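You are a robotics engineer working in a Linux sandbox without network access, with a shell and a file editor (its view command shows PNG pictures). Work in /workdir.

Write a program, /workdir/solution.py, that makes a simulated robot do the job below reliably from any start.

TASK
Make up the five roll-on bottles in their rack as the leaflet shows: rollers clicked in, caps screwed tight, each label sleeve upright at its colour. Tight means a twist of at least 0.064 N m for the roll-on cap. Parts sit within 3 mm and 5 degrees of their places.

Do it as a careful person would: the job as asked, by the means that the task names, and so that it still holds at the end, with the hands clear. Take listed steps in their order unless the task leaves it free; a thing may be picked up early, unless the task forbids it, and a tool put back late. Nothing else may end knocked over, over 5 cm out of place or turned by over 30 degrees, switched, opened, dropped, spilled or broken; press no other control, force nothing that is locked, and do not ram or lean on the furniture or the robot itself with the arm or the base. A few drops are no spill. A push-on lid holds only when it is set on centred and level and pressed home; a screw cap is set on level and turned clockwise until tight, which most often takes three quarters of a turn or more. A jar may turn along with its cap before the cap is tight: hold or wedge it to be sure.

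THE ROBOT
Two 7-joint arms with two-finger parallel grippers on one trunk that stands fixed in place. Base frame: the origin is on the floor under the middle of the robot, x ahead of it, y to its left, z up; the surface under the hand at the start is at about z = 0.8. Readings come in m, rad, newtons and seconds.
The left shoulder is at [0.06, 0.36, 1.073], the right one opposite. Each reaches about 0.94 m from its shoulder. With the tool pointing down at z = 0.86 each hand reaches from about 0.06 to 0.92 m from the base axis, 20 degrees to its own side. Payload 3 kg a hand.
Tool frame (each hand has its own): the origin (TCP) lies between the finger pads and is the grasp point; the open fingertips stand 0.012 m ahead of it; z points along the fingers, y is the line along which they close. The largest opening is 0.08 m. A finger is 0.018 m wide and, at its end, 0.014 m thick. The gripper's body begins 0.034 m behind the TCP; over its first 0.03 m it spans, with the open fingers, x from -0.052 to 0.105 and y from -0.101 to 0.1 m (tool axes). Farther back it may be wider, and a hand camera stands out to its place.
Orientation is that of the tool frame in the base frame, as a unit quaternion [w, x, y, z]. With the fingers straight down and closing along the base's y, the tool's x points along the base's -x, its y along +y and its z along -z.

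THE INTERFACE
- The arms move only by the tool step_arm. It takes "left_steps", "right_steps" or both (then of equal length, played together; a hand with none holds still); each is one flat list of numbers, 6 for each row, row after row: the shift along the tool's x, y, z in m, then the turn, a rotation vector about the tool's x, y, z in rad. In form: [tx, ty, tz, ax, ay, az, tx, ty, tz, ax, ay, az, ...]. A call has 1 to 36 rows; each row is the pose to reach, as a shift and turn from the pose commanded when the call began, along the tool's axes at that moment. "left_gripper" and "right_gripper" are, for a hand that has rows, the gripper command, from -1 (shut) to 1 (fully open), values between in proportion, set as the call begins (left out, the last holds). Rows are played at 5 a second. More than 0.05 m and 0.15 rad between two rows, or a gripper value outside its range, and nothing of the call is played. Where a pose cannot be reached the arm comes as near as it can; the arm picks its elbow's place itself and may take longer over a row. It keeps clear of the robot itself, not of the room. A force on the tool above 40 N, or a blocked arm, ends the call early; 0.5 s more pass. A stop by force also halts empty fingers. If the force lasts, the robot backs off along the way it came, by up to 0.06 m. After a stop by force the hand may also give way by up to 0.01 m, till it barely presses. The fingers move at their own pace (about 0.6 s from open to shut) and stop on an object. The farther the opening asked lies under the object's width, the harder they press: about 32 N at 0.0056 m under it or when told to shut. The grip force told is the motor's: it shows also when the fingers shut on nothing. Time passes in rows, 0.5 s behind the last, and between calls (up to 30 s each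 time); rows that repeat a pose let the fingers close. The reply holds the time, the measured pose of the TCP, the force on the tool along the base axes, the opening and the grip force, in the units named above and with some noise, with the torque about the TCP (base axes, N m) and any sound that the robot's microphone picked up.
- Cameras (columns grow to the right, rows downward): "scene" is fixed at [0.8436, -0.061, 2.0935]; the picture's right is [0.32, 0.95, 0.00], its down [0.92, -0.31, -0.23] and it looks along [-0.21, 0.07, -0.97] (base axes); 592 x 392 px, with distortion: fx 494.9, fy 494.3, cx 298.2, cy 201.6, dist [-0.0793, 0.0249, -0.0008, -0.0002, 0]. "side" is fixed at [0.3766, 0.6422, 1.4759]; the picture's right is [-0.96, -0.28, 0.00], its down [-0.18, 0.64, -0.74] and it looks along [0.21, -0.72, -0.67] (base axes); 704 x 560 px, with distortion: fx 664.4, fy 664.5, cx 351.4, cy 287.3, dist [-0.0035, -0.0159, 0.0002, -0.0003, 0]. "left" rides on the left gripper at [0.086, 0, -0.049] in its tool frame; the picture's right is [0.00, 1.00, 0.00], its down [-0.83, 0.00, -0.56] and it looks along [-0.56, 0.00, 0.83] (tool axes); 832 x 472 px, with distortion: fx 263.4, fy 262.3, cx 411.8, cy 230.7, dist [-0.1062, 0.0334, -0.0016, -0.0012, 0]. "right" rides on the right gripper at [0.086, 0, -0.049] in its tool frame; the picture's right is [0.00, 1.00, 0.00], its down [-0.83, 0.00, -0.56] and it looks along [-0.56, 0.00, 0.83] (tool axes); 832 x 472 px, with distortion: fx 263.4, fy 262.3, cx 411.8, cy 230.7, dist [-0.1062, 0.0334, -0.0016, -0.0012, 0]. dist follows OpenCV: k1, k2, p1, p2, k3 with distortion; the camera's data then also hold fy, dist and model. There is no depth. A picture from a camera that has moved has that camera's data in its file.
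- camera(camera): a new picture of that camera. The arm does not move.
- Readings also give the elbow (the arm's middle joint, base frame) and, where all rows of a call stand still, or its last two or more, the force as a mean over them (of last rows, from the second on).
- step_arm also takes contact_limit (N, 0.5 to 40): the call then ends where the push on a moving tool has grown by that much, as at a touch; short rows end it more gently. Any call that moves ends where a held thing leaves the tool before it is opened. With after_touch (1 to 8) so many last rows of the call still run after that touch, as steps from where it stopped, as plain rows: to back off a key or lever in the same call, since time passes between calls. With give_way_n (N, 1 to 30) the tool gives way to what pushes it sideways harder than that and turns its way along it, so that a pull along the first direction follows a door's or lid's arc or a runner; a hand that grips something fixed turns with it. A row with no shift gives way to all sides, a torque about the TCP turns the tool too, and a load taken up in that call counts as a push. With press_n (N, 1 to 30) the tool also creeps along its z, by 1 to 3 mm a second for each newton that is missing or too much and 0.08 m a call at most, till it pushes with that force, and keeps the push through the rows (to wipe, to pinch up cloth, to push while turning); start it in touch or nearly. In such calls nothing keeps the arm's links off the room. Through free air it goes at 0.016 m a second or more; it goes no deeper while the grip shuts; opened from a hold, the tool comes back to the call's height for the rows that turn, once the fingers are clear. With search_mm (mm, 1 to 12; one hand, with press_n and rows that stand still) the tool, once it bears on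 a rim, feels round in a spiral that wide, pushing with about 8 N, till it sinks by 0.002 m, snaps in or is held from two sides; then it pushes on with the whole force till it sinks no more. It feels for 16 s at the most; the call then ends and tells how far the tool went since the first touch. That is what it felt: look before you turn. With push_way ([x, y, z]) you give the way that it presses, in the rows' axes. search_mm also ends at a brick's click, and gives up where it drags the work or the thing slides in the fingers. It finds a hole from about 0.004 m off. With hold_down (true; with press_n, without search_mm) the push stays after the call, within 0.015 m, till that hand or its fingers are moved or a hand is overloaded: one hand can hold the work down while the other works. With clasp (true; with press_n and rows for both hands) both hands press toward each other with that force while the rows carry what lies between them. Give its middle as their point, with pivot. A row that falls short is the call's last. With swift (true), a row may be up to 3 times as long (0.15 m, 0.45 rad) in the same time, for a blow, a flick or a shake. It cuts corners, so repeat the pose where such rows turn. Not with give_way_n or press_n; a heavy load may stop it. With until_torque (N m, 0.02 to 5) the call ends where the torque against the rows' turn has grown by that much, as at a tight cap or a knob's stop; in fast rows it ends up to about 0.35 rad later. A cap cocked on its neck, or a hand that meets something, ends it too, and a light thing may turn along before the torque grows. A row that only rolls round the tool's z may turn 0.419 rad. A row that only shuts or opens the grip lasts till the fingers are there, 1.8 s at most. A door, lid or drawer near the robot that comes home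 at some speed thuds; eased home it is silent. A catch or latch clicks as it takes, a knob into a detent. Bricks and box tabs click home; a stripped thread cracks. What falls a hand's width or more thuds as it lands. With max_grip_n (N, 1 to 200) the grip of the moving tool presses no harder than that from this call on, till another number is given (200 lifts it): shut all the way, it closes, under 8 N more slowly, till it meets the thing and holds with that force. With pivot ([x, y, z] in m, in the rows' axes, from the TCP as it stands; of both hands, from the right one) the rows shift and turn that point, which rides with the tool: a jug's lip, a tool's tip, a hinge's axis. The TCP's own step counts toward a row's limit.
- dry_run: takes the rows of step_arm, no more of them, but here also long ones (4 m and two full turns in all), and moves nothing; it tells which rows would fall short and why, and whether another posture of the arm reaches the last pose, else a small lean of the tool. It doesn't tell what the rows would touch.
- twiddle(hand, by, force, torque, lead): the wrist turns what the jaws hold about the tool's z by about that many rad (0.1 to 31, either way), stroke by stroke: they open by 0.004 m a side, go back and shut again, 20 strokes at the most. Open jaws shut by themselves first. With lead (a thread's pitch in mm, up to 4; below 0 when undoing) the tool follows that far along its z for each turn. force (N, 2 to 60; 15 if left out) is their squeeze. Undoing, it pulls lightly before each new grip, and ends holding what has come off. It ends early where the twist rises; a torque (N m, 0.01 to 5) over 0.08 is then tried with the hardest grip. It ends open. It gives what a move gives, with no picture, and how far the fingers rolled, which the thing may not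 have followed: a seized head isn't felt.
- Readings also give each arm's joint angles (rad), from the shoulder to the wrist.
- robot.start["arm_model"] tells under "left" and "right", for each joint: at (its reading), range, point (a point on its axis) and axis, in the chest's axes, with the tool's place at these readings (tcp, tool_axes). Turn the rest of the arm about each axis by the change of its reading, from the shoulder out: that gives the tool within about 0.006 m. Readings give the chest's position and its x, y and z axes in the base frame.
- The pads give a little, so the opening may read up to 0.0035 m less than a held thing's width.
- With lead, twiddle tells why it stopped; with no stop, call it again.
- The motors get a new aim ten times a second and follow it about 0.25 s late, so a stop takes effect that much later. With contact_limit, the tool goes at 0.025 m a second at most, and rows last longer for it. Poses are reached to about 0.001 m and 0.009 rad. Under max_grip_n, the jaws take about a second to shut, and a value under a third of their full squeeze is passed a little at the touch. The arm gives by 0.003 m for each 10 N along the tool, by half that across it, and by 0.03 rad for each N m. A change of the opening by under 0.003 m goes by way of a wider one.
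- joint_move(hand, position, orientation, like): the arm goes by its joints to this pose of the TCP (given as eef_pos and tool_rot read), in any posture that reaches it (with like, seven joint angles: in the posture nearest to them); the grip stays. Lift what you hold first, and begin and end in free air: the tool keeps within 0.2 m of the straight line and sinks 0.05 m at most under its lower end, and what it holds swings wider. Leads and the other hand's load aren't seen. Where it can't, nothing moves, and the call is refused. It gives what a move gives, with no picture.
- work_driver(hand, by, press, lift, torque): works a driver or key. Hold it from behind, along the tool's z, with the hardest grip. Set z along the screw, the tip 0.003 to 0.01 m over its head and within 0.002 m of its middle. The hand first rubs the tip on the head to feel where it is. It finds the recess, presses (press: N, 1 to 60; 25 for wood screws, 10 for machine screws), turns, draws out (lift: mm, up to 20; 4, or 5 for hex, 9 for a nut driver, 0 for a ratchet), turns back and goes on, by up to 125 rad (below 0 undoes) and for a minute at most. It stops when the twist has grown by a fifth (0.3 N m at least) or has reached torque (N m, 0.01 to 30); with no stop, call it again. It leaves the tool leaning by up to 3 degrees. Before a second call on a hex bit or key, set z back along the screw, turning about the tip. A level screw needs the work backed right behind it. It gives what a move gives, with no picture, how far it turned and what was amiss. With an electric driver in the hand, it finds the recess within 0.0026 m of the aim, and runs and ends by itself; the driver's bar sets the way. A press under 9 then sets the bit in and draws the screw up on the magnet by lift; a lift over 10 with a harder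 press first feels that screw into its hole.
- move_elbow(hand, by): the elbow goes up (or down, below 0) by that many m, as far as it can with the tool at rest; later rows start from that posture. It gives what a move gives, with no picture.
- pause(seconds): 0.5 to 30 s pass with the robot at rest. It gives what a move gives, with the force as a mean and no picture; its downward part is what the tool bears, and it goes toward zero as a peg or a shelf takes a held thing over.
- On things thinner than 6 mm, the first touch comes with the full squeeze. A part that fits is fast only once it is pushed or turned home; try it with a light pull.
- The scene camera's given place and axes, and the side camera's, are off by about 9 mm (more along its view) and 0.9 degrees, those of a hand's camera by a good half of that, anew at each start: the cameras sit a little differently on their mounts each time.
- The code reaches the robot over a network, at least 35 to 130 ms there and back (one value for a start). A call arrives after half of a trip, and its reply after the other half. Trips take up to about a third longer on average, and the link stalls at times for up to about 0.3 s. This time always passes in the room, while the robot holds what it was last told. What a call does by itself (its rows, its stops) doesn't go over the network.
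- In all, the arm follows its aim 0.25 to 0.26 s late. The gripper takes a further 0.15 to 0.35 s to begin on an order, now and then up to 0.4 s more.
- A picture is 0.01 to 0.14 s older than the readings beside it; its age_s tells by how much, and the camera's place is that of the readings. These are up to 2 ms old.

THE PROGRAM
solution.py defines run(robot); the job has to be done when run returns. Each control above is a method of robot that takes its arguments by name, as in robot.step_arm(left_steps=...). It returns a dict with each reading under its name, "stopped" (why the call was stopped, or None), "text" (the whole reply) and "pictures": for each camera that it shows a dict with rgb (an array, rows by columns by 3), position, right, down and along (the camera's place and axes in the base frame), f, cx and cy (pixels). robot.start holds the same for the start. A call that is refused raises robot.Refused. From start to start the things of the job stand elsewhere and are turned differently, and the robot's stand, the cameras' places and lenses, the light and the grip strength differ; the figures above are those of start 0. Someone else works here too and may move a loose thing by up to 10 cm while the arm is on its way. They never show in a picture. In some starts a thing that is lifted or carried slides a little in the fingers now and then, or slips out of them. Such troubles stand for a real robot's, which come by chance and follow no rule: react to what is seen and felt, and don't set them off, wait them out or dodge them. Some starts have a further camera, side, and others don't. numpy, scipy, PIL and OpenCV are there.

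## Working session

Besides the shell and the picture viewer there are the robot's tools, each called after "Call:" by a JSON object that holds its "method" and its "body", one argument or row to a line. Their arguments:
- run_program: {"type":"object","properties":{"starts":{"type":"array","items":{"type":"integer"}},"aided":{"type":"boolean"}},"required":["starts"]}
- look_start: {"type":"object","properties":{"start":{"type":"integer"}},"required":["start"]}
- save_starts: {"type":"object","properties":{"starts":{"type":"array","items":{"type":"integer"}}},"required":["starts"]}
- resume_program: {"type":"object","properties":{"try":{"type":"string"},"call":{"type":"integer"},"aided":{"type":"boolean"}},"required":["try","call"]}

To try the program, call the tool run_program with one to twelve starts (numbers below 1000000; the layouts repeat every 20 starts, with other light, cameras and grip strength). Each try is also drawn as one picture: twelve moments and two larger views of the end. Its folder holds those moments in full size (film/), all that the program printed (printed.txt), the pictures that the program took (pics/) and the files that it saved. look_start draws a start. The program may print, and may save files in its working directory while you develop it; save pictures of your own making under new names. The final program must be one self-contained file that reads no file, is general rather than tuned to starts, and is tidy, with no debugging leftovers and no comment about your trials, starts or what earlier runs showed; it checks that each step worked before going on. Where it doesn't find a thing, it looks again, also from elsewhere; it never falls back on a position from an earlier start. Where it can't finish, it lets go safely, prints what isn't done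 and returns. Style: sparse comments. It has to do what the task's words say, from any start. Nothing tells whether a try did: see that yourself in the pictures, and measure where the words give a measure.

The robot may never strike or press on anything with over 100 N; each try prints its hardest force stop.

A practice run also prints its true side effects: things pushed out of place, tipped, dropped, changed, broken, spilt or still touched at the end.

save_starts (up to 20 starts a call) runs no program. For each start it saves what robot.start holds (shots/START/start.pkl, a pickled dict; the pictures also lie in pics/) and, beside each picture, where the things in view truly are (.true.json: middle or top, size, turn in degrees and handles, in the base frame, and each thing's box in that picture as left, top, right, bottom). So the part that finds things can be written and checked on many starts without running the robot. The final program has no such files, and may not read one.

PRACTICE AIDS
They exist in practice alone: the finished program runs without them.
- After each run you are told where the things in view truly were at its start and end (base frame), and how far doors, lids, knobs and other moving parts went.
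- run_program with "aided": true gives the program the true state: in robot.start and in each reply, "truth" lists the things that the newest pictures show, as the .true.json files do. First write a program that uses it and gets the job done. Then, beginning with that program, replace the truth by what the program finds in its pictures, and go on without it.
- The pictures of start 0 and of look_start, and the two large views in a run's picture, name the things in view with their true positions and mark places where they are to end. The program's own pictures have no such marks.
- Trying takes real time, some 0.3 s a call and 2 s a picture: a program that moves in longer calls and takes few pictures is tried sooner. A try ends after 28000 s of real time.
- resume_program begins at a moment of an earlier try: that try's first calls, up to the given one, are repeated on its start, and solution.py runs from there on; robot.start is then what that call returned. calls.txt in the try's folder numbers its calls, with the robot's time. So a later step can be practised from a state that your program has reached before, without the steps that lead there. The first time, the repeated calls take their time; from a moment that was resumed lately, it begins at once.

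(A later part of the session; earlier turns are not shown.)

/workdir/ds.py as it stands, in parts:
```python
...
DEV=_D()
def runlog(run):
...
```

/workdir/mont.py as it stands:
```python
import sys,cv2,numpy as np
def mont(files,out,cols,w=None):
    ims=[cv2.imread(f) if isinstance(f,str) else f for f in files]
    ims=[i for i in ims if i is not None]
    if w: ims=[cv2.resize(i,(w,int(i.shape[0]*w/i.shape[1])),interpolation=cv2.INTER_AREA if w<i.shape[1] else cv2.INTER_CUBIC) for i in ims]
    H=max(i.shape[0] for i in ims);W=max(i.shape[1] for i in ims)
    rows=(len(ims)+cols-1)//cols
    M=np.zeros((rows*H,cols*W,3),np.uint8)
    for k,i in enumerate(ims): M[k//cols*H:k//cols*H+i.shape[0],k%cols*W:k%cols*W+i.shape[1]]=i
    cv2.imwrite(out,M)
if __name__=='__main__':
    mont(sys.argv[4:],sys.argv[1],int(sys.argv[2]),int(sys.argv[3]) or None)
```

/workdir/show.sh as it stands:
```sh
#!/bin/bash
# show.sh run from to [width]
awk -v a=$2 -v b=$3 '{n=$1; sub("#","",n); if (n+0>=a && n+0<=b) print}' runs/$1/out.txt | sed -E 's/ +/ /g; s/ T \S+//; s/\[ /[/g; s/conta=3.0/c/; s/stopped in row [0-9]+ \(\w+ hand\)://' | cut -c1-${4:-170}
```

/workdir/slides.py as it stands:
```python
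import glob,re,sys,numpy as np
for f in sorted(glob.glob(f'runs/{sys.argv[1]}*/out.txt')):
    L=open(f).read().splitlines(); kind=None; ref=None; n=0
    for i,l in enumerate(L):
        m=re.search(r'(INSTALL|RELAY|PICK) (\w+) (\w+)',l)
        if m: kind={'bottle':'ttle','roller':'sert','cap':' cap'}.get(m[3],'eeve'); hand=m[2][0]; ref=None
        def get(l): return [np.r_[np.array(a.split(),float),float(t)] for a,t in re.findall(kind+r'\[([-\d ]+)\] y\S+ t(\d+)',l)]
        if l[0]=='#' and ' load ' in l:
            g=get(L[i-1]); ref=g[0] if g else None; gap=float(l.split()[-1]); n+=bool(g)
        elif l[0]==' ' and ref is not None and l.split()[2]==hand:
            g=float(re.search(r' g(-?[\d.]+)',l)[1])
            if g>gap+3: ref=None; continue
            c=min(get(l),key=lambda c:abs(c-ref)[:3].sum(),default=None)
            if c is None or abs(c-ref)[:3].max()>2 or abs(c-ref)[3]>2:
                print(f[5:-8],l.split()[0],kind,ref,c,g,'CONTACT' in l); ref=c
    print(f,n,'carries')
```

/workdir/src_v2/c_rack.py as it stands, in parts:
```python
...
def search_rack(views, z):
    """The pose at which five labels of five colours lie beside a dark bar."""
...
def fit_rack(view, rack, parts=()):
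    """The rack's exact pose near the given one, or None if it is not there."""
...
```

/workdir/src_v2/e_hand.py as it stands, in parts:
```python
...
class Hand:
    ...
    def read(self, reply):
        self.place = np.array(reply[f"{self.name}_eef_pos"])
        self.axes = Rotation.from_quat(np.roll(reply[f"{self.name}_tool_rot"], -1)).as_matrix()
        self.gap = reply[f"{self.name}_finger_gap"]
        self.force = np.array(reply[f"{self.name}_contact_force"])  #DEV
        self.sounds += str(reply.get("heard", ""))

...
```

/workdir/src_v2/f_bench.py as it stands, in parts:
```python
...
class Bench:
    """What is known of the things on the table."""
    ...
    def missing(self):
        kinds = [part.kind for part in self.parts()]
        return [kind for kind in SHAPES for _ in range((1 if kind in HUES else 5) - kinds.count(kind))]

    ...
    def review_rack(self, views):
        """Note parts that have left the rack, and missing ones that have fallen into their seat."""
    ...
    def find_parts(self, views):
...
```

Call:
{"method": "run_program", "body": {
  "starts": [22,23,44,25,27,28,29,30,31,33,34,36],
  "aided": true
}}

```text
start 22: the program ran to its end; ended at 1621 s after 825 calls; force stops 0; side effects: none; picture: runs/020_start22/film.png
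truly, at the start (base frame, m): bottle rack middle [0.733, -0.029, 0.814], turned -88.0 degrees; roll-on bottle middle [0.55, 0.226, 0.834], turned -136.0 degrees; purple label sleeve middle [0.62, -0.062, 0.813], turned 156.0 degrees; roll-on bottle middle [0.582, 0.28, 0.834], turned 26.0 degrees; green label sleeve middle [0.617, 0.11, 0.813], turned -89.0 degrees; roll-on bottle middle [0.607, 0.228, 0.834], turned 55.0 degrees; yellow label sleeve middle [0.554, -0.155, 0.813], turned 18.0 degrees; roll-on bottle middle [0.72, 0.163, 0.834], turned -82.0 degrees; pink label sleeve middle [0.635, -0.004, 0.813], turned -77.0 degrees; roll-on bottle middle [0.681, 0.213, 0.834], turned 109.0 degrees; blue label sleeve middle [0.642, 0.048, 0.813], turned -85.0 degrees; roller insert middle [0.67, -0.078, 0.812], turned 145.0 degrees; roll-on cap middle [0.535, -0.229, 0.816], turned -104.0 degrees; roller insert middle [0.57, 0.164, 0.812], turned -98.0 degrees; roll-on cap middle [0.578, -0.262, 0.816], turned 91.0 degrees; roller insert middle [0.706, 0.26, 0.812], turned 163.0 degrees
truly, at the end (base frame, m): bottle rack middle [0.735, -0.028, 0.814], turned -88.0 degrees; roll-on bottle middle [0.746, -0.127, 0.842], turned -166.0 degrees; purple label sleeve middle [0.741, 0.071, 0.841], turned 133.0 degrees; roll-on bottle middle [0.743, -0.027, 0.842], turned -16.0 degrees; green label sleeve middle [0.742, 0.022, 0.841], turned -131.0 degrees; roll-on bottle middle [0.745, -0.078, 0.842], turned -12.0 degrees; yellow label sleeve middle [0.743, -0.028, 0.841], turned -19.0 degrees; roll-on bottle middle [0.742, 0.022, 0.842], turned -114.0 degrees; pink label sleeve middle [0.745, -0.078, 0.841], turned -148.0 degrees; roll-on bottle middle [0.741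, 0.071, 0.842], turned 97.0 degrees; blue label sleeve middle [0.746, -0.127, 0.841], turned -114.0 degrees; roll-on cap middle [0.742, 0.022, 0.881], turned -155.0 degrees; roller insert middle [0.742, 0.022, 0.88], turned -113.0 degrees; roll-on cap middle [0.743, -0.027, 0.881], turned 35.0 degrees; roller insert middle [0.741, 0.071, 0.88], turned 151.0 degrees; roll-on cap middle [0.746, -0.127, 0.881], turned -76.0 degrees
All five bottles are made up.

start 23: the program ran to its end; ended at 1444 s after 689 calls; force stops 0; side effects: none; picture: runs/020_start23/film.png
truly, at the start (base frame, m): bottle rack middle [0.788, 0.086, 0.814], turned -88.0 degrees; roll-on bottle middle [0.598, 0.259, 0.834], turned -90.0 degrees; purple label sleeve middle [0.663, 0.035, 0.813], turned -85.0 degrees; roll-on bottle middle [0.657, 0.331, 0.834], turned 135.0 degrees; green label sleeve middle [0.703, 0.222, 0.813], turned -111.0 degrees; roll-on bottle middle [0.738, 0.339, 0.834], turned 154.0 degrees; yellow label sleeve middle [0.717, -0.021, 0.813], turned 95.0 degrees; roll-on bottle middle [0.703, 0.28, 0.834], turned -88.0 degrees; pink label sleeve middle [0.691, 0.084, 0.813], turned -105.0 degrees; roll-on bottle middle [0.791, 0.342, 0.834], turned 125.0 degrees; blue label sleeve middle [0.707, 0.166, 0.813], turned 134.0 degrees; roller insert middle [0.652, 0.146, 0.812], turned -130.0 degrees; roll-on cap middle [0.576, -0.067, 0.816], turned -122.0 degrees; roller insert middle [0.696, -0.069, 0.812], turned -27.0 degrees; roll-on cap middle [0.709, -0.29, 0.816], turned -40.0 degrees; roller insert middle [0.653, -0.211, 0.812], turned -155.0 degrees
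truly, at the end (base frame, m): bottle rack middle [0.764, 0.075, 0.814], turned -89.0 degrees; roll-on bottle middle [0.774, -0.024, 0.842], turned -58.0 degrees; purple label sleeve middle [0.77, 0.175, 0.841], turned -148.0 degrees; roll-on bottle middle [0.772, 0.075, 0.842], turned 84.0 degrees; green label sleeve middle [0.772, 0.126, 0.841], turned -171.0 degrees; roll-on bottle middle [0.771, 0.126, 0.842], turned 104.0 degrees; yellow label sleeve middle [0.772, 0.075, 0.841], turned 98.0 degrees; roll-on bottle middle [0.773, 0.025, 0.842], turned -138.0 degrees; pink label sleeve middle [0.773, 0.025, 0.841], turned -159.0 degrees; roll-on bottle middle [0.77, 0.175, 0.842], turned 115.0 degrees; blue label sleeve middle [0.774, -0.024, 0.841], turned 56.0 degrees; roller insert middle [0.77, 0.175, 0.88], turned -139.0 degrees; roll-on cap middle [0.771, 0.126, 0.88], turned -170.0 degrees; roller insert middle [0.771, 0.126, 0.88], turned -17.0 degrees; roll-on cap middle [0.774, -0.024, 0.881], turned -50.0 degrees; roller insert middle [0.773, 0.025, 0.88], turned -157.0 degrees
All five bottles are made up.

start 44: the program ran to its end; ended at 784 s after 407 calls; force stops 0; side effects: none; picture: runs/020_start44/film.png
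truly, at the start (base frame, m): bottle rack middle [0.777, 0.086, 0.814], turned -91.0 degrees; roll-on bottle middle [0.623, 0.333, 0.834], turned 9.0 degrees; purple label sleeve middle [0.68, 0.051, 0.813], turned -83.0 degrees; roll-on bottle middle [0.681, 0.299, 0.834], turned -95.0 degrees; green label sleeve middle [0.665, 0.203, 0.813], turned -80.0 degrees; roll-on bottle middle [0.669, 0.36, 0.834], turned 176.0 degrees; yellow label sleeve middle [0.709, -0.034, 0.813], turned -93.0 degrees; roll-on bottle middle [0.782, 0.352, 0.834], turned 98.0 degrees; pink label sleeve middle [0.683, 0.1, 0.813], turned -90.0 degrees; roll-on bottle middle [0.731, 0.368, 0.834], turned -140.0 degrees; blue label sleeve middle [0.696, 0.155, 0.813], turned 3.0 degrees; roller insert middle [0.584, 0.007, 0.812], turned 27.0 degrees; roll-on cap middle [0.585, -0.105, 0.816], turned 26.0 degrees; roller insert middle [0.788, 0.306, 0.812], turned -14.0 degrees; roll-on cap middle [0.676, -0.18, 0.816], turned 47.0 degrees; roller insert middle [0.604, 0.241, 0.812], turned 65.0 degrees
truly, at the end (base frame, m): bottle rack middle [0.767, 0.078, 0.814], turned -91.0 degrees; roll-on bottle middle [0.772, -0.022, 0.842], turned 45.0 degrees; purple label sleeve middle [0.68, 0.051, 0.813], turned -83.0 degrees; roll-on bottle middle [0.774, 0.028, 0.842], turned -60.0 degrees; green label sleeve middle [0.665, 0.203, 0.813], turned -80.0 degrees; roll-on bottle middle [0.775, 0.077, 0.842], turned -131.0 degrees; yellow label sleeve middle [0.709, -0.034, 0.813], turned -93.0 degrees; roll-on bottle middle [0.777, 0.178, 0.842], turned 98.0 degrees; pink label sleeve middle [0.683, 0.1, 0.813], turned -90.0 degrees; roll-on bottle middle [0.776, 0.128, 0.842],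 turned -104.0 degrees; blue label sleeve middle [0.696, 0.155, 0.813], turned 3.0 degrees; roller insert middle [0.774, 0.028, 0.88], turned 9.0 degrees; roll-on cap middle [0.585, -0.105, 0.816], turned 26.0 degrees; roller insert middle [0.777, 0.178, 0.88], turned -14.0 degrees; roll-on cap middle [0.676, -0.18, 0.816], turned 47.0 degrees; roller insert middle [0.776, 0.128, 0.88], turned 66.0 degrees
Setback: the cap is not in the fingers.
Setback: a roller is out of reach.
Setback: a roller is out of reach.
Setback: a roller is out of reach.
Setback: a roller is out of reach.
Setback: a roller is out of reach.
Setback: a roller is out of reach.
Not done: roller at blue, cap at purple, cap at green, cap at yellow, cap at pink, cap at blue, sleeve at purple, sleeve at green, sleeve at yellow, sleeve at pink, sleeve at blue

start 25: the program did not end by itself; ended at 105 s after 55 calls; force stops 0; side effects: none; picture: runs/020_start25/film.png
truly, at the start (base frame, m): bottle rack middle [0.721, -0.028, 0.814], turned -92.0 degrees; roll-on bottle middle [0.593, 0.142, 0.834], turned 129.0 degrees; purple label sleeve middle [0.626, -0.058, 0.813], turned -85.0 degrees; roll-on bottle middle [0.563, 0.328, 0.834], turned 69.0 degrees; green label sleeve middle [0.655, 0.142, 0.813], turned 6.0 degrees; roll-on bottle middle [0.635, 0.273, 0.834], turned 142.0 degrees; yellow label sleeve middle [0.65, -0.122, 0.813], turned 173.0 degrees; roll-on bottle middle [0.703, 0.187, 0.834], turned 59.0 degrees; pink label sleeve middle [0.64, 0.004, 0.813], turned -77.0 degrees; roll-on bottle middle [0.749, 0.179, 0.834], turned -2.0 degrees; blue label sleeve middle [0.619, 0.066, 0.813], turned -119.0 degrees; roller insert middle [0.682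, 0.347, 0.812], turned -99.0 degrees; roll-on cap middle [0.637, -0.262, 0.816], turned -105.0 degrees; roller insert middle [0.593, -0.163, 0.812], turned 173.0 degrees; roll-on cap middle [0.645, -0.32, 0.816], turned -180.0 degrees; roller insert middle [0.583, 0.213, 0.812], turned 37.0 degrees
truly, at the end (base frame, m): bottle rack middle [0.721, -0.028, 0.814], turned -92.0 degrees; roll-on bottle middle [0.593, 0.142, 0.834], turned 129.0 degrees; purple label sleeve middle [0.626, -0.058, 0.813], turned -85.0 degrees; roll-on bottle middle [0.563, 0.328, 0.834], turned 69.0 degrees; green label sleeve middle [0.655, 0.142, 0.813], turned 6.0 degrees; roll-on bottle middle [0.635, 0.273, 0.834], turned 142.0 degrees; yellow label sleeve middle [0.65, -0.122, 0.813], turned 173.0 degrees; roll-on bottle middle [0.703, 0.187, 0.834], turned 59.0 degrees; pink label sleeve middle [0.64, 0.004, 0.813], turned -77.0 degrees; roll-on bottle middle [0.749, 0.179, 0.834], turned -2.0 degrees; blue label sleeve middle [0.619, 0.066, 0.813], turned -119.0 degrees; roller insert middle [0.682, 0.347, 0.812], turned -99.0 degrees; roll-on cap middle [0.637, -0.262, 0.816], turned -105.0 degrees; roller insert middle [0.593, -0.163, 0.812], turned 173.0 degrees; roll-on cap middle [0.645, -0.32, 0.816], turned -180.0 degrees; roller insert middle [0.583, 0.213, 0.812], turned 37.0 degrees

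start 27: the program ran to its end; ended at 1455 s after 714 calls; force stops 0; side effects: none; picture: runs/020_start27/film.png
truly, at the start (base frame, m): bottle rack middle [0.736, 0.039, 0.814], turned -90.0 degrees; roll-on bottle middle [0.596, 0.321, 0.834], turned -111.0 degrees; purple label sleeve middle [0.628, -0.018, 0.813], turned -95.0 degrees; roll-on bottle middle [0.54, 0.246, 0.834], turned -137.0 degrees; green label sleeve middle [0.609, 0.196, 0.813], turned -90.0 degrees; roll-on bottle middle [0.597, 0.262, 0.834], turned 47.0 degrees; yellow label sleeve middle [0.624, -0.075, 0.813], turned -121.0 degrees; roll-on bottle middle [0.672, 0.273, 0.834], turned -51.0 degrees; pink label sleeve middle [0.615, 0.049, 0.813], turned 164.0 degrees; roll-on bottle middle [0.744, 0.234, 0.834], turned -142.0 degrees; blue label sleeve middle [0.656, 0.16, 0.813], turned -81.0 degrees; roller insert middle [0.562, 0.197, 0.812], turned 161.0 degrees; roll-on cap middle [0.599, -0.179, 0.816], turned 155.0 degrees; roller insert middle [0.683, 0.227, 0.812], turned -92.0 degrees; roll-on cap middle [0.588, -0.348, 0.816], turned -70.0 degrees; roller insert middle [0.574, -0.064, 0.812], turned 128.0 degrees
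truly, at the end (base frame, m): bottle rack middle [0.737, 0.04, 0.814], turned -91.0 degrees; roll-on bottle middle [0.744, 0.041, 0.842], turned -127.0 degrees; purple label sleeve middle [0.745, 0.141, 0.841], turned -175.0 degrees; roll-on bottle middle [0.744, -0.059, 0.842], turned -157.0 degrees; green label sleeve middle [0.745, 0.09, 0.841], turned -54.0 degrees; roll-on bottle middle [0.744, -0.009, 0.842], turned -10.0 degrees; yellow label sleeve middle [0.744, 0.04, 0.841], turned -85.0 degrees; roll-on bottle middle [0.745, 0.09, 0.842], turned -105.0 degrees; pink label sleeve middle [0.745, -0.01, 0.841], turned 128.0 degrees; roll-on bottle middle [0.746, 0.141, 0.842], turned -158.0 degrees; blue label sleeve middle [0.744, -0.059, 0.841], turned -116.0 degrees; roller insert middle [0.745, 0.09, 0.88], turned 143.0 degrees; roll-on cap middle [0.745, 0.09, 0.881], turned 101.0 degrees; roller insert middle [0.746, 0.141, 0.88], turned -111.0 degrees; roll-on cap middle [0.744, -0.059, 0.881], turned -85.0 degrees; roller insert middle [0.744, 0.041, 0.88], turned -175.0 degrees
All five bottles are made up.

start 28: the program ran to its end; ended at 1548 s after 783 calls; force stops 0; side effects: none; picture: runs/020_start28/film.png
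truly, at the start (base frame, m): bottle rack middle [0.731, -0.003, 0.814], turned -89.0 degrees; roll-on bottle middle [0.584, 0.294, 0.834], turned 133.0 degrees; purple label sleeve middle [0.659, -0.055, 0.813], turned -81.0 degrees; roll-on bottle middle [0.537, 0.291, 0.834], turned -95.0 degrees; green label sleeve middle [0.545, 0.153, 0.813], turned 27.0 degrees; roll-on bottle middle [0.692, 0.314, 0.834], turned 168.0 degrees; yellow label sleeve middle [0.649, -0.149, 0.813], turned -64.0 degrees; roll-on bottle middle [0.669, 0.218, 0.834], turned -98.0 degrees; pink label sleeve middle [0.651, 0.007, 0.813], turned 71.0 degrees; roll-on bottle middle [0.767, 0.249, 0.834], turned -74.0 degrees; blue label sleeve middle [0.646, 0.166, 0.813], turned -54.0 degrees; roller insert middle [0.713, -0.201, 0.812], turned 67.0 degrees; roll-on cap middle [0.555, -0.154, 0.816], turned -8.0 degrees; roller insert middle [0.753, 0.176, 0.812], turned -123.0 degrees; roll-on cap middle [0.608, -0.374, 0.816], turned -5.0 degrees; roller insert middle [0.646, 0.051, 0.812], turned -18.0 degrees
truly, at the end (base frame, m): bottle rack middle [0.732, -0.001, 0.814], turned -89.0 degrees; roll-on bottle middle [0.741, -0.05, 0.842], turned 91.0 degrees; purple label sleeve middle [0.739, 0.099, 0.841], turned -123.0 degrees; roll-on bottle middle [0.741, -0.1, 0.842], turned -17.0 degrees; green label sleeve middle [0.739, 0.05, 0.841], turned 60.0 degrees; roll-on bottle middle [0.739, 0.05, 0.842], turned -170.0 degrees; yellow label sleeve middle [0.74, -0.001, 0.841], turned -29.0 degrees; roll-on bottle middle [0.74, 0.0, 0.842], turned -140.0 degrees; pink label sleeve middle [0.741, -0.05, 0.841], turned 107.0 degrees; roll-on bottle middle [0.739, 0.099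, 0.842], turned -100.0 degrees; blue label sleeve middle [0.741, -0.1, 0.841], turned -18.0 degrees; roller insert middle [0.741, -0.05, 0.88], turned 44.0 degrees; roll-on cap middle [0.739, 0.099, 0.88], turned -45.0 degrees; roll-on cap middle [0.741, -0.05, 0.881], turned -51.0 degrees; roller insert middle [0.739, 0.05, 0.88], turned 4.0 degrees; roll-on cap middle [0.739, 0.05, 0.88], turned -130.0 degrees
Setback: the cap is not in the fingers.
All five bottles are made up.

start 29: the program ran to its end; ended at 1491 s after 749 calls; force stops 0; side effects: none; picture: runs/020_start29/film.png
truly, at the start (base frame, m): bottle rack middle [0.778, 0.1, 0.814], turned -90.0 degrees; roll-on bottle middle [0.587, 0.343, 0.834], turned -123.0 degrees; purple label sleeve middle [0.708, 0.032, 0.813], turned -108.0 degrees; roll-on bottle middle [0.696, 0.415, 0.834], turned 138.0 degrees; green label sleeve middle [0.686, 0.261, 0.813], turned 48.0 degrees; roll-on bottle middle [0.68, 0.319, 0.834], turned -100.0 degrees; yellow label sleeve middle [0.691, -0.054, 0.813], turned -74.0 degrees; roll-on bottle middle [0.747, 0.273, 0.834], turned -84.0 degrees; pink label sleeve middle [0.67, 0.111, 0.813], turned 57.0 degrees; roll-on bottle middle [0.762, 0.363, 0.834], turned -74.0 degrees; blue label sleeve middle [0.697, 0.192, 0.813], turned -95.0 degrees; roller insert middle [0.65, 0.36, 0.812], turned -11.0 degrees; roll-on cap middle [0.625, -0.041, 0.816], turned -25.0 degrees; roller insert middle [0.744, 0.311, 0.812], turned 105.0 degrees; roll-on cap middle [0.634, -0.176, 0.816], turned -69.0 degrees; roller insert middle [0.615, 0.24, 0.812], turned 19.0 degrees
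truly, at the end (base frame, m): bottle rack middle [0.761, 0.085, 0.814], turned -90.0 degrees; roll-on bottle middle [0.769, -0.015, 0.842], turned -101.0 degrees; purple label sleeve middle [0.77, 0.185, 0.841], turned -42.0 degrees; roll-on bottle middle [0.77, 0.136, 0.842], turned 78.0 degrees; green label sleeve middle [0.77, 0.136, 0.841], turned 106.0 degrees; roll-on bottle middle [0.769, 0.036, 0.842], turned -152.0 degrees; yellow label sleeve middle [0.769, 0.085, 0.841], turned -134.0 degrees; roll-on bottle middle [0.769, 0.085, 0.842], turned -123.0 degrees; pink label sleeve middle [0.769, 0.036, 0.841], turned -2.0 degrees; roll-on bottle middle [0.77, 0.185, 0.842], turned -84.0 degrees; blue label sleeve middle [0.769, -0.015, 0.841], turned -49.0 degrees; roller insert middle [0.77, 0.185, 0.88], turned -20.0 degrees; roll-on cap middle [0.77, 0.136, 0.881], turned 3.0 degrees; roller insert middle [0.77, 0.136, 0.88], turned -164.0 degrees; roll-on cap middle [0.769, 0.085, 0.881], turned -121.0 degrees; roller insert middle [0.769, 0.085, 0.88], turned 4.0 degrees
All five bottles are made up.

start 30: the program ran to its end; ended at 1042 s after 523 calls; force stops 0; side effects: none; picture: runs/020_start30/film.png
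truly, at the start (base frame, m): bottle rack middle [0.775, 0.052, 0.814], turned -94.0 degrees; roll-on bottle middle [0.633, 0.305, 0.834], turned -106.0 degrees; purple label sleeve middle [0.669, -0.022, 0.813], turned -89.0 degrees; roll-on bottle middle [0.639, 0.255, 0.834], turned -120.0 degrees; green label sleeve middle [0.698, 0.166, 0.813], turned 166.0 degrees; roll-on bottle middle [0.663, 0.364, 0.834], turned 118.0 degrees; yellow label sleeve middle [0.682, -0.075, 0.813], turned -103.0 degrees; roll-on bottle middle [0.805, 0.229, 0.834], turned -13.0 degrees; pink label sleeve middle [0.659, 0.028, 0.813], turned -101.0 degrees; roll-on bottle middle [0.701, 0.287, 0.834], turned 41.0 degrees; blue label sleeve middle [0.688, 0.096, 0.813], turned -91.0 degrees; roller insert middle [0.763, 0.282, 0.812], turned -18.0 degrees; roll-on cap middle [0.596, -0.098, 0.816], turned -123.0 degrees; roller insert middle [0.635, 0.11, 0.812], turned 114.0 degrees; roll-on cap middle [0.674, -0.259, 0.816], turned -47.0 degrees; roller insert middle [0.567, 0.175, 0.812], turned 24.0 degrees
truly, at the end (base frame, m): bottle rack middle [0.76, 0.06, 0.814], turned -94.0 degrees; roll-on bottle middle [0.763, 0.01, 0.842], turned -38.0 degrees; purple label sleeve middle [0.669, -0.022, 0.813], turned -89.0 degrees; roll-on bottle middle [0.76, -0.04, 0.842], turned -89.0 degrees; green label sleeve middle [0.698, 0.166, 0.813], turned 166.0 degrees; roll-on bottle middle [0.771, 0.109, 0.842], turned 154.0 degrees; yellow label sleeve middle [0.682, -0.075, 0.813], turned -103.0 degrees; roll-on bottle middle [0.775, 0.159, 0.842], turned -14.0 degrees; pink label sleeve middle [0.659, 0.028, 0.813], turned -101.0 degrees; roll-on bottle middle [0.768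, 0.06, 0.842], turned 80.0 degrees; blue label sleeve middle [0.688, 0.096, 0.813], turned -91.0 degrees; roller insert middle [0.775, 0.159, 0.88], turned 0.0 degrees; roll-on cap middle [0.596, -0.098, 0.816], turned -123.0 degrees; roller insert middle [0.771, 0.109, 0.88], turned 114.0 degrees; roll-on cap middle [0.674, -0.259, 0.816], turned -47.0 degrees; roller insert middle [0.768, 0.06, 0.88], turned 26.0 degrees
Setback: there is no room to put in the roller.
Setback: there is no room to put in the roller.
Setback: there is no room to put in the roller.
Setback: there is no room to put in the roller.
Setback: there is no room to put in the roller.
Setback: there is no room to put in the roller.
Setback: there is no room to put in the roller.
Not done: roller at pink, cap at purple, cap at green, cap at yellow, cap at pink, cap at blue, sleeve at purple, sleeve at green, sleeve at yellow, sleeve at pink, sleeve at blue

start 31: the program ran to its end; ended at 1427 s after 701 calls; force stops 0; side effects: none; picture: runs/020_start31/film.png
truly, at the start (base frame, m): bottle rack middle [0.728, 0.1, 0.814], turned -90.0 degrees; roll-on bottle middle [0.662, 0.146, 0.834], turned 160.0 degrees; purple label sleeve middle [0.632, 0.029, 0.813], turned -112.0 degrees; roll-on bottle middle [0.564, 0.255, 0.834], turned 104.0 degrees; green label sleeve middle [0.636, 0.21, 0.813], turned -112.0 degrees; roll-on bottle middle [0.74, 0.334, 0.834], turned 94.0 degrees; yellow label sleeve middle [0.636, -0.025, 0.813], turned -89.0 degrees; roll-on bottle middle [0.636, 0.301, 0.834], turned -55.0 degrees; pink label sleeve middle [0.627, 0.08, 0.813], turned -91.0 degrees; roll-on bottle middle [0.653, 0.394, 0.834], turned 7.0 degrees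; blue label sleeve middle [0.611, 0.139, 0.813], turned 61.0 degrees; roller insert middle [0.582, 0.313, 0.812], turned -136.0 degrees; roll-on cap middle [0.584, -0.044, 0.816], turned -63.0 degrees; roller insert middle [0.523, 0.288, 0.812], turned 176.0 degrees; roll-on cap middle [0.661, -0.317, 0.816], turned 165.0 degrees; roller insert middle [0.513, 0.12, 0.812], turned -121.0 degrees
truly, at the end (base frame, m): bottle rack middle [0.729, 0.101, 0.814], turned -90.0 degrees; roll-on bottle middle [0.737, 0.001, 0.842], turned 117.0 degrees; purple label sleeve middle [0.739, 0.201, 0.841], turned -118.0 degrees; roll-on bottle middle [0.737, 0.051, 0.842], turned 50.0 degrees; green label sleeve middle [0.738, 0.151, 0.841], turned -148.0 degrees; roll-on bottle middle [0.739, 0.201, 0.842], turned 83.0 degrees; yellow label sleeve middle [0.737, 0.101, 0.841], turned -131.0 degrees; roll-on bottle middle [0.738, 0.101, 0.842], turned -107.0 degrees; pink label sleeve middle [0.737, 0.051, 0.841], turned -134.0 degrees; roll-on bottle middle [0.738, 0.151, 0.842], turned -48.0 degrees; blue label sleeve middle [0.736, 0.001, 0.841], turned 39.0 degrees; roller insert middle [0.739, 0.201, 0.88], turned -147.0 degrees; roll-on cap middle [0.738, 0.151, 0.881], turned -119.0 degrees; roller insert middle [0.738, 0.151, 0.88], turned 156.0 degrees; roll-on cap middle [0.737, 0.001, 0.881], turned 136.0 degrees; roller insert middle [0.738, 0.101, 0.88], turned -137.0 degrees
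All five bottles are made up.

start 33: the program ran to its end; ended at 1413 s after 669 calls; force stops 0; side effects: none; picture: runs/020_start33/film.png
truly, at the start (base frame, m): bottle rack middle [0.732, 0.056, 0.814], turned -87.0 degrees; roll-on bottle middle [0.541, 0.197, 0.834], turned 115.0 degrees; purple label sleeve middle [0.638, 0.0, 0.813], turned -89.0 degrees; roll-on bottle middle [0.533, 0.318, 0.834], turned 141.0 degrees; green label sleeve middle [0.655, 0.178, 0.813], turned -91.0 degrees; roll-on bottle middle [0.55, 0.255, 0.834], turned 127.0 degrees; yellow label sleeve middle [0.627, -0.071, 0.813], turned -100.0 degrees; roll-on bottle middle [0.726, 0.23, 0.834], turned -21.0 degrees; pink label sleeve middle [0.658, 0.048, 0.813], turned -92.0 degrees; roll-on bottle middle [0.669, 0.286, 0.834], turned 58.0 degrees; blue label sleeve middle [0.635, 0.118, 0.813], turned -76.0 degrees; roller insert middle [0.595, 0.076, 0.812], turned 30.0 degrees; roll-on cap middle [0.581, -0.243, 0.816], turned -85.0 degrees; roller insert middle [0.645, -0.241, 0.812], turned 74.0 degrees; roll-on cap middle [0.602, -0.328, 0.816], turned -34.0 degrees; roller insert middle [0.756, -0.118, 0.812], turned -90.0 degrees
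truly, at the end (base frame, m): bottle rack middle [0.733, 0.056, 0.814], turned -87.0 degrees; roll-on bottle middle [0.746, -0.044, 0.842], turned 62.0 degrees; purple label sleeve middle [0.736, 0.156, 0.841], turned -157.0 degrees; roll-on bottle middle [0.741, 0.056, 0.842], turned 88.0 degrees; green label sleeve middle [0.739, 0.107, 0.841], turned -140.0 degrees; roll-on bottle middle [0.744, 0.007, 0.842], turned 53.0 degrees; yellow label sleeve middle [0.741, 0.056, 0.841], turned -142.0 degrees; roll-on bottle middle [0.736, 0.156, 0.842], turned -35.0 degrees; pink label sleeve middle [0.744, 0.007, 0.841], turned -129.0 degrees; roll-on bottle middle [0.739, 0.107, 0.842], turned 10.0 degrees; blue label sleeve middle [0.746, -0.043, 0.841], turned -109.0 degrees; roller insert middle [0.739, 0.107, 0.88], turned 20.0 degrees; roll-on cap middle [0.741, 0.056, 0.881], turned -139.0 degrees; roller insert middle [0.744, 0.007, 0.88], turned 60.0 degrees; roll-on cap middle [0.746, -0.044, 0.881], turned -46.0 degrees; roller insert middle [0.746, -0.044, 0.88], turned -83.0 degrees
All five bottles are made up.

start 34: the program ran to its end; ended at 1414 s after 743 calls; force stops 0; side effects: none; picture: runs/020_start34/film.png
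truly, at the start (base frame, m): bottle rack middle [0.716, 0.116, 0.814], turned -88.0 degrees; roll-on bottle middle [0.631, 0.377, 0.834], turned -67.0 degrees; purple label sleeve middle [0.619, 0.069, 0.813], turned -142.0 degrees; roll-on bottle middle [0.545, 0.348, 0.834], turned -76.0 degrees; green label sleeve middle [0.64, 0.26, 0.813], turned 155.0 degrees; roll-on bottle middle [0.593, 0.32, 0.834], turned 67.0 degrees; yellow label sleeve middle [0.676, -0.101, 0.813], turned 148.0 degrees; roll-on bottle middle [0.707, 0.291, 0.834], turned 108.0 degrees; pink label sleeve middle [0.644, 0.128, 0.813], turned -76.0 degrees; roll-on bottle middle [0.713, 0.373, 0.834], turned 53.0 degrees; blue label sleeve middle [0.643, 0.191, 0.813], turned -151.0 degrees; roller insert middle [0.762, 0.307, 0.812], turned 41.0 degrees; roll-on cap middle [0.53, -0.085, 0.816], turned -93.0 degrees; roller insert middle [0.617, 0.011, 0.812], turned -68.0 degrees; roll-on cap middle [0.611, -0.305, 0.816], turned -119.0 degrees; roller insert middle [0.609, 0.435, 0.812], turned -24.0 degrees
truly, at the end (base frame, m): bottle rack middle [0.716, 0.119, 0.814], turned -88.0 degrees; roll-on bottle middle [0.722, 0.17, 0.842], turned -124.0 degrees; purple label sleeve middle [0.721, 0.219, 0.841], turned -81.0 degrees; roll-on bottle middle [0.728, 0.02, 0.842], turned -147.0 degrees; green label sleeve middle [0.722, 0.17, 0.841], turned -145.0 degrees; roll-on bottle middle [0.726, 0.07, 0.842], turned 11.0 degrees; yellow label sleeve middle [0.725, 0.12, 0.841], turned 86.0 degrees; roll-on bottle middle [0.724, 0.12, 0.842], turned 76.0 degrees; pink label sleeve middle [0.726, 0.069, 0.841], turned -130.0 degrees; roll-on bottle middle [0.721, 0.219, 0.842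], turned 41.0 degrees; blue label sleeve middle [0.728, 0.02, 0.841], turned 161.0 degrees; roller insert middle [0.721, 0.219, 0.88], turned 12.0 degrees; roll-on cap middle [0.721, 0.219, 0.881], turned -101.0 degrees; roll-on cap middle [0.726, 0.07, 0.881], turned -169.0 degrees; roller insert middle [0.722, 0.17, 0.88], turned -39.0 degrees; roll-on cap middle [0.728, 0.02, 0.881], turned -117.0 degrees
All five bottles are made up.

start 36: the program ran to its end; ended at 1380 s after 689 calls; force stops 0; side effects: none; picture: runs/020_start36/film.png
truly, at the start (base frame, m): bottle rack middle [0.782, 0.111, 0.814], turned -93.0 degrees; roll-on bottle middle [0.636, 0.246, 0.834], turned 13.0 degrees; purple label sleeve middle [0.662, 0.028, 0.813], turned -150.0 degrees; roll-on bottle middle [0.688, 0.427, 0.834], turned -51.0 degrees; green label sleeve middle [0.743, 0.293, 0.813], turned -82.0 degrees; roll-on bottle middle [0.693, 0.277, 0.834], turned 29.0 degrees; yellow label sleeve middle [0.66, -0.037, 0.813], turned -93.0 degrees; roll-on bottle middle [0.795, 0.284, 0.834], turned -34.0 degrees; pink label sleeve middle [0.708, 0.22, 0.813], turned -68.0 degrees; roll-on bottle middle [0.68, 0.362, 0.834], turned 179.0 degrees; blue label sleeve middle [0.698, 0.106, 0.813], turned -61.0 degrees; roller insert middle [0.59, 0.304, 0.812], turned -30.0 degrees; roll-on cap middle [0.62, -0.098, 0.816], turned -56.0 degrees; roller insert middle [0.748, 0.346, 0.812], turned 80.0 degrees; roll-on cap middle [0.637, -0.169, 0.816], turned -106.0 degrees; roller insert middle [0.706, -0.268, 0.812], turned 123.0 degrees
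truly, at the end (base frame, m): bottle rack middle [0.768, 0.118, 0.814], turned -93.0 degrees; roll-on bottle middle [0.771, 0.018, 0.842], turned 44.0 degrees; purple label sleeve middle [0.782, 0.217, 0.841], turned -101.0 degrees; roll-on bottle middle [0.782, 0.217, 0.842], turned -62.0 degrees; green label sleeve middle [0.779, 0.168, 0.841], turned 2.0 degrees; roll-on bottle middle [0.774, 0.068, 0.842], turned 58.0 degrees; yellow label sleeve middle [0.776, 0.118, 0.841], turned -39.0 degrees; roll-on bottle middle [0.779, 0.168, 0.842], turned -35.0 degrees; pink label sleeve middle [0.773, 0.068, 0.841], turned -14.0 degrees; roll-on bottle middle [0.776, 0.118, 0.842], turned -156.0 degrees; blue label sleeve middle [0.771, 0.018, 0.841], turned -6.0 degrees; roller insert middle [0.779, 0.168, 0.88], turned -49.0 degrees; roll-on cap middle [0.782, 0.217, 0.881], turned -63.0 degrees; roller insert middle [0.782, 0.217, 0.88], turned 34.0 degrees; roll-on cap middle [0.779, 0.168, 0.881], turned -82.0 degrees; roller insert middle [0.771, 0.018, 0.88], turned 111.0 degrees
All five bottles are made up.
```

```bash
cd /workdir; ./show.sh 020_start25 45 60; tail -3 runs/020_start25/calls.txt; cat runs/020_start25/printed.txt; ls -la --time-style=full-iso runs/020_start25 | cut -c24-; python slides.py 020 | grep -v carries
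```

```text
 45 t92 r [689.6 -68.2 969.6] 0.00 -0.15 F [-0.7 -0.7 0. ] g80.1
 47 t96 r [420.3 -417.3 1073.5] -0.01 -0.00 F [-0.1 0.4 -0.6] g80.1
 48 t99 l [650.3 348.5 969.5] 0.40 -0.00 F [0.8 -0.3 -1. ] g79.6
 50 t101 l [651.1 208.9 972.2] 0.40 -0.00 F [-0.4 -1.1 0.5] g79.6
 52 t103 l [647.2 70.2 970.4] 0.40 -0.00 F [0.3 -0.2 -0.7] g79.6
 54 t105 l [690.3 12.8 966.8] -0.00 -0.15 F [0.8 -0.8 0.1] g79.6
#55 p23 rack [0.77 -0.11 0. ] 0.01
#55 p23 found roller [582.83 213.17 800.4 ] [0. 0. 1.] 0.7 1.09
#55 p23 found cap [644.69 -319.89 800.4 ] [0. 0. 1.] 0.7 1.08
#55 p23 found roller [681.25 346.95 800.4 ] [0. 0. 1.] 0.7 1.08
#55 p23 found cap [752.77 -252.14 800.4 ] [0. 0. 1.] 0.7 1.07
#55 p23 found cap [680.12 -197.2 800.4 ] [0. 0. 1.] 0.7 1.06
#55 p23 found roller [591.66 -162.76 800.4 ] [0. 0. 1.] 0.7 1.06
#55 p23 found cap [631.37 -202.44 800.4 ] [0. 0. 1.] 0.7 1.01
#55 p23 found bottle [562.58 327.83 800.4 ] [0. 0. 1.] 0.7 1.0
#55 p23 found green [654.67 142.58 800.4 ] [0. 0. 1.] 0.7 1.0
#55 p23 found cap [636.61 -262.24 800.4 ] [0. 0. 1.] 0.7 1.0
#55 p23 found yellow [649.3 -121.44 800.4 ] [0. 0. 1.] 0.7 0.95
#55 p23 found pink [639.46 4.42 800.4 ] [0. 0. 1.] 0.7 0.9
#55 p23 found bottle [593.21 142.29 800.4 ] [0. 0. 1.] 0.7 0.88
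#55 p23 found blue [618.11 66. 800.4 ] [0. 0. 1.] 0.7 0.87
#55 p23 found roller [572.17 -255.97 800.4 ] [0. 0. 1.] 0.7 0.87
#55 p23 found bottle [703.45 187.5 800.4 ] [0. 0. 1.] 0.7 0.85
#55 p23 found bottle [634.33 273.39 800.4 ] [0. 0. 1.] 0.7 0.8
#55 p23 found purple [625.09 -58.08 800.4 ] [0. 0. 1.] 0.7 0.79
#55 p23 found bottle [749.82 179.38 800.4 ] [0. 0. 1.] 0.7 0.82
53 103.3 s camera
54 105.3 s step_arm
55 105.3 s camera

nt    4096 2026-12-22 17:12:32.994516314 +0000 .
nt    4096 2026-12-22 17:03:20.970493031 +0000 ..
nt     987 1970-01-01 00:00:00.000000000 +0000 calls.txt
nt    4096 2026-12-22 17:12:32.686516301 +0000 film
nt 1869271 1970-01-01 00:00:00.000000000 +0000 film.png
nt   20724 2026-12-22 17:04:55.626497023 +0000 log.pkl
nt    5570 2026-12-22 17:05:06.502497482 +0000 out.txt
nt    4096 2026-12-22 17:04:55.571569005 +0000 pics
nt       0 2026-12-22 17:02:09.687502916 +0000 printed.txt
nt   72459 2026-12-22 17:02:09.094607842 +0000 solution.py
020_start22 163 ttle [  0.   1. -13.   0.] [ -1.  -2. -13.  11.] 22.9 False
020_start22 170 ttle [ -1.  -2. -13.  11.] [  1.  -1. -15.   1.] 22.9 False
020_start23 84 ttle [  1.   0. -14.   0.] [  0.   0. -21.   0.] 22.8 False
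```

```bash
cd /workdir && free -m | head -2; grep -E "^#37|height|calib" runs/020_start25/out.txt | grep -v -E "found (cap|bottle|green|blue|pink|purple|yellow)" | cut -c1-120; cat > tmp/t4.py <<'EOF'
exec(open('ds.py').read())
import resource,faulthandler
faulthandler.dump_traceback_later(100,exit=True)
P,S=runlog('020_start25');DEV.quiet=True
M=lambda t:print(t,round(time.time()-t0,1),resource.getrusage(0).ru_maxrss//1024,flush=True)
t0=time.time();M('start')
rack=search_rack(P[:3],.8284);M('search');rack=fit_rack(P[5],rack);M('fit')
b=Bench(rack,P[3:8]+P[11:16]);M('bench')
b.find_parts(P[:3]+P[8:11]);M(b.missing())
b.find_parts(P[16:]);M(b.missing())
b.review_rack(P[16:]);M('rev')
EOF
python - < tmp/t4.py; dmesg 2>/dev/null | grep -i -E "oom|killed" | tail -3
```

```text
               total        used        free      shared  buff/cache   available
Mem:            3984         362        3552          13         301        3622
#10 p2 rack height 828.4
#20 p7 calibrated left [-0.12  2.04 -8.61 -5.78  5.02 -6.6 ] [721.21 -28.38 828.4 ] -92.12
#37 p15 calibrated right [ -1.99   0.95 -13.58  -5.87  -2.76  -4.29] [720.41 -28.3  828.4 ] -92.11
#37 p15 leaflet [ 75.5   0.  -28. ] 0.05
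#37 p15 found roller [ 572.26 -255.82  800.4 ] [0. 0. 1.] 0.85 0.89
#37 p15 found roller [ 591.78 -162.35  800.4 ] [0. 0. 1.] 0.85 0.86
#37 p15 found roller [582.84 213.33 800.4 ] [0. 0. 1.] 0.85 0.83
#37 p15 found roller [680.73 347.03 800.4 ] [0. 0. 1.] 0.85 0.75
#37 p15 found roller [582.84 213.33 800.4 ] [0. 0. 1.] 0.7 0.83
#37 p15 found roller [680.86 347.09 800.4 ] [0. 0. 1.] 0.7 0.9
#37 p15 found roller [ 769.51 -255.56  800.4 ] [0. 0. 1.] 0.7 0.64
start 0.0 124
search 3.2 199
fit 3.3 199
bench 4.9 312
['roller'] 16.0 419
[] 22.1 529
rev 22.1 529
```

```bash
cd /workdir && ./show.sh 020_start22 162 184 150 | grep -v -E "^ 17[3-9]"; for s in 44 28; do n=$(grep -m1 SETBACK runs/020_start$s/out.txt | cut -d' ' -f1 | tr -d '#'); echo; ./show.sh 020_start$s $((n-2)) $((n+1)) 200; grep -E "RELAY|INSTALL" runs/020_start$s/out.txt | grep " cap" | head -6; ./show.sh 020_start$s $((n+2)) $((n+20)) 200 | grep -E "found cap|MOVED"; done
```

```text
 162 t304 r [742.6 -79.3 881.7] -0.63 0.20 F [-0.2 0.5 -0.8] g22.9 ttle[0 0 -14] y19 t1
 163 t309 r [601.7 -58.9 976.2] 1.30 -0.00 F [-0.1 0. -1. ] g22.9 eeve[18 -3 -163] y156 t0 ttle[-1 -2 -13] y130 t11
 164 t311 r [600.2 -60.4 975.7] 1.31 -0.01 F [0.5 0.7 0.9] g22.9 eeve[20 -2 -163] y156 t0 ttle[0 -3 -13] y131 t11
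 165 t315 l [600.6 109.4 1004.5] -1.50 0.00 F [-0.4 0.7 -0.6] g79.7 eeve[16 1 -192] y-89 t0 MOVED roll-on bottle[0.6, -0.063, 0.963] y131 t11
 166 t316 r [600.1 -60.2 975.6] 1.31 -0.01 F [0.2 -0.6 -0.6] g22.9 eeve[20 -2 -163] y156 t0 ttle[-1 -2 -14] y131 t11
#168 p39 INSPECT [9.1 0. 46.93] [-0.2 0. -0.98] [9.11 -0.06 45.98] [-0.2 0. -0.98] 0.89 0.95
 169 t321 l [419.9 420.2 1074.7] 0.00 0.00 F [0.1 -0.5 0.2] g79.7
 170 t326 r [742.1 -79.3 963.6] -0.63 0.20 F [0.8 -0.2 0.1] g22.9 ttle[1 -1 -15] y20 t1
 171 t330 r [742. -78.7 892.8] -0.64 0.20 F [-0.1 -0.7 0. ] g22.9 c ttle[0 0 -15] y19 t1
#172 p40 rack [0.28 -0.07 0. ] 0.08
#172 p40 held bottle -1.23 1.01 22.9
#180 p41 held bottle -0.86 1.08 22.9
#180 p41 short 20.13
 181 t342 r [743. -79.4 879.3] -0.63 0.21 F [0.2 0.5 -0.7] g22.9 ttle[0 -1 -14] y20 t1
 182 t343 r [743.7 -78.7 878.5] -0.63 0.20 F [-0.6 -0.9 -0.4] g22.9 c ttle[0 0 -14] y20 t1
 183 t344 r [742.6 -79.6 878. ] -0.63 0.20 F [0.3 0.4 0.1] g22.9 ttle[0 0 -15] y20 t1
 184 t346 r [743.7 -78.7 876.8] -0.63 0.20 F [0.9 0.6 -0.3] g22.9 ttle[0 0 -15] y20 t1

#297 p70 sight cap [735.27 -117.66 800.3 ] [-0.32 -0.22 0. ] 0.01
 298 t582 r [735.5 -117.5 824.3] -0.84 0.00 F [-0.3 0.4 0.1] g31.1
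 299 t584 r [735.5 -117.5 824.4] -0.84 0.00 F [0.5 -0.5 0.2] g0.0
#299 p70 load [0.06 0. 24.1 ] [-0. 0. -1.] 0.0
#299 p70 SETBACK the cap is not in the fingers
 300 t587 r [529.2 -349.7 960.9] 0.31 -0.00 F [-0.1 0.7 0.1] g80.2
#290 p68 RELAY right cap [ 735.42 -117.62  800.3 ] [ 632.93 -141.73  800.3 ]
#316 p78 found cap [584.72 -104.59 800.3 ] [0. 0. 1.] 0.7 0.98
#316 p78 found cap [671.56 -105.48 800.3 ] [0. 0. 1.] 0.7 0.97
#316 p78 found cap [675.81 -179.93 800.3 ] [0. 0. 1.] 0.7 0.94
#316 p78 found cap [766.45 -163.9 800.3 ] [0. 0. 1.] 0.7 0.92
#316 p78 found cap [720.33 -167.27 800.3 ] [0. 0. 1.] 0.85 0.93

#384 p66 sight cap [607.13 -374.16 800.3 ] [-0.81 -0.06 0. ] 0.0
 385 t718 r [607.9 -374.4 824.3] 0.01 0.00 F [0.2 -0.5 0.1] g30.6
 386 t720 r [607.8 -374.4 824.1] 0.01 0.00 F [-0.3 -0.2 0.2] g0.2
#386 p66 load [-0.06 0. 23.8 ] [-0. 0. -1.] 0.2
#386 p66 SETBACK the cap is not in the fingers
 387 t723 r [650.6 -349.4 970. ] -0.40 -0.01 F [-0.5 0.2 -0.3] g80.3
#293 p60 INSTALL right cap 4 [ 753.57 -327.87  800.3 ] [-0.  0. -1.]
#379 p64 INSTALL right cap 3 [ 608.39 -374.21  800.3 ] [-0.  0. -1.]
#403 p74 INSTALL left cap 0 [ 555.53 -153.98  800.3 ] [-0.  0. -1.]
#478 p78 INSTALL left cap 1 [ 544.   -214.32  800.3 ] [-0.  0. -1.]
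#548 p82 INSTALL right cap 3 [ 544.91 -358.07  800.3 ] [-0.  0. -1.]
#623 p86 INSTALL right cap 2 [ 634.47 -203.19  800.3 ] [-0.  0. -1.]
#403 p74 found cap [634.47 -203.19 800.3 ] [0. 0. 1.] 0.7 1.04
#403 p74 found cap [555.53 -153.98 800.3 ] [0. 0. 1.] 0.7 1.02
#403 p74 found cap [544. -214.32 800.3 ] [0. 0. 1.] 0.7 0.95
#403 p74 found cap [544.91 -358.07 800.3 ] [0. 0. 1.] 0.85 0.99
```

```bash
cd /workdir && grep -E "INSTALL.*roller|RELAY|SETB|leaflet|PULL| load " runs/020_start30/out.txt | sed -E 's/ +/ /g' | sed -n '1,3p;14,24p'; grep -E "RELAY|SETB|leaflet|PULL" runs/020_start44/out.txt | head -5;  python - <<'EOF'
import glob,re
for f in sorted(glob.glob('runs/020*/out.txt')):
    for blk in open(f).read().split('INSTALL')[1:]:
        sh=[float(x) for x in re.findall(r' short (\S+)',blk)]
        if len(sh)>1: print(f[5:-8],blk.split()[:3],blk.split('\n')[0][-20:],sh,'INSPECT' in blk)
    t=open(f).read();print(f[5:-8],'relays',t.count('RELAY'),'insp',t.count('INSPECT'),'minseat',min([float(x) for x in re.findall(r'seated \w+ \d (\S+)',t)],default=0),re.findall(r'leaflet.*',t),re.findall(r'calibrated \w+ \[.*?\] \[(.*?) 82',t))
EOF
```

```text
#37 p15 leaflet [ 63.5 0. -28. ] 0.03
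#37 p15 PULL [-14. 8. 0.]
#57 p19 load [-0.56 -0. 47.5 ] [-0. 0. -1.] 22.8
#248 p50 INSTALL left roller 2 [567.47 174.07 800.3 ] [-0. 0. -1.]
#260 p52 load [-0.63 -0. 20.6 ] [-0. 0. -1.] 14.7
#276 p54 INSTALL right roller 3 [ 738.78 -298.31 800.3 ] [-0. 0. -1.]
#283 p56 load [ 0.02 0. 20.4 ] [-0. 0. -1.] 14.4
#283 p56 SETBACK there is no room to put in the roller
#314 p69 INSTALL right roller 3 [ 729.7 -116.32 800.3 ] [-0. 0. -1.]
#323 p71 load [ 0.19 0. 20.2 ] [-0. 0. -1.] 14.8
#323 p71 SETBACK there is no room to put in the roller
#354 p84 INSTALL right roller 3 [ 729.39 -116.03 800.3 ] [-0. 0. -1.]
#365 p86 load [ 0.36 -0. 19.9 ] [-0. 0. -1.] 14.8
#365 p86 SETBACK there is no room to put in the roller
#37 p15 leaflet [ 54.5   0.  -28. ] -0.03
#54 p23 PULL [-12.  -8.   0.]
#65 p25 RELAY left roller [584.47   6.95 800.3 ] [592.93 -51.73 800.3 ]
#150 p44 RELAY left bottle [623.33 333.33 800.3 ] [652.93 148.27 800.3 ]
#290 p68 RELAY right cap [ 735.42 -117.62  800.3 ] [ 632.93 -141.73  800.3 ]
020_start22 ['right', 'bottle', '4'] 00.3 ] [-0.  0. -1.] [18.0, 0.1] False
020_start22 ['right', 'bottle', '3']  [-0.2   0.   -0.98] [16.8, 17.4, 20.13, 19.93, 1.63] True
020_start22 relays 0 insp 1 minseat 0.57 ['leaflet [ 54.5   0.  -28. ] -0.05'] ['732.86 -29.27', '733.06 -29.1 ']
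020_start23 relays 3 insp 0 minseat 0.77 ['leaflet [ 59.   0. -28.] -0.03'] ['787.83  85.34', '788.03  85.14']
020_start25 relays 0 insp 0 minseat 0 ['leaflet [ 75.5   0.  -28. ] 0.05'] ['721.21 -28.38', '720.41 -28.3 ']
020_start27 ['right', 'bottle', '4'] 00.1 ] [-0.  0. -1.] [18.1, -0.0] False
020_start27 relays 0 insp 0 minseat 0.66 ['leaflet [ 56.   0. -28.] -0.03'] ['736.59  39.17', '736.53  39.46']
020_start28 ['left', 'bottle', '1'] 00.3 ] [-0.  0. -1.] [17.5, 0.1] False
020_start28 ['left', 'bottle', '2'] 00.3 ] [-0.  0. -1.] [18.2, -0.2] False
020_start28 relays 1 insp 0 minseat 0.68 ['leaflet [ 53.   0. -28.] 0.02'] ['730.61  -2.45', '730.83  -2.18']
020_start29 ['left', 'bottle', '2'] 00.2 ] [-0.  0. -1.] [17.99, -0.1] False
020_start29 relays 3 insp 1 minseat 0.7 ['leaflet [ 68.   0. -28.] 0.05'] ['778.17  99.79', '778.5   99.71']
020_start30 ['left', 'bottle', '2'] 00.3 ] [-0.  0. -1.] [17.6, -0.1] False
020_start30 relays 0 insp 0 minseat 0.57 ['leaflet [ 63.5   0.  -28. ] 0.03'] ['774.82  51.26', '774.78  51.58']
020_start31 relays 0 insp 0 minseat 0.61 ['leaflet [ 57.5   0.  -28. ] -0.07'] ['728.15 100.31', '728.39 100.22']
020_start33 relays 0 insp 0 minseat 0.67 ['leaflet [ 63.5   0.  -28. ] 0.02'] ['731.57  55.71', '731.43  55.8 ']
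020_start34 relays 0 insp 0 minseat 0.63 ['leaflet [ 81.5   0.  -28. ] -0.05'] ['715.98 116.07', '715.87 116.4 ']
020_start36 relays 2 insp 0 minseat 0.53 ['leaflet [ 62.   0. -28.] 0.0'] ['782.66 110.3 ', '782.54 110.35']
020_start44 ['right', 'bottle', '4'] 00.3 ] [-0.  0. -1.] [17.8, -0.2] False
020_start44 relays 3 insp 0 minseat 0.76 ['leaflet [ 54.5   0.  -28. ] -0.03'] ['777.36  85.74', '777.34  86.03']
```

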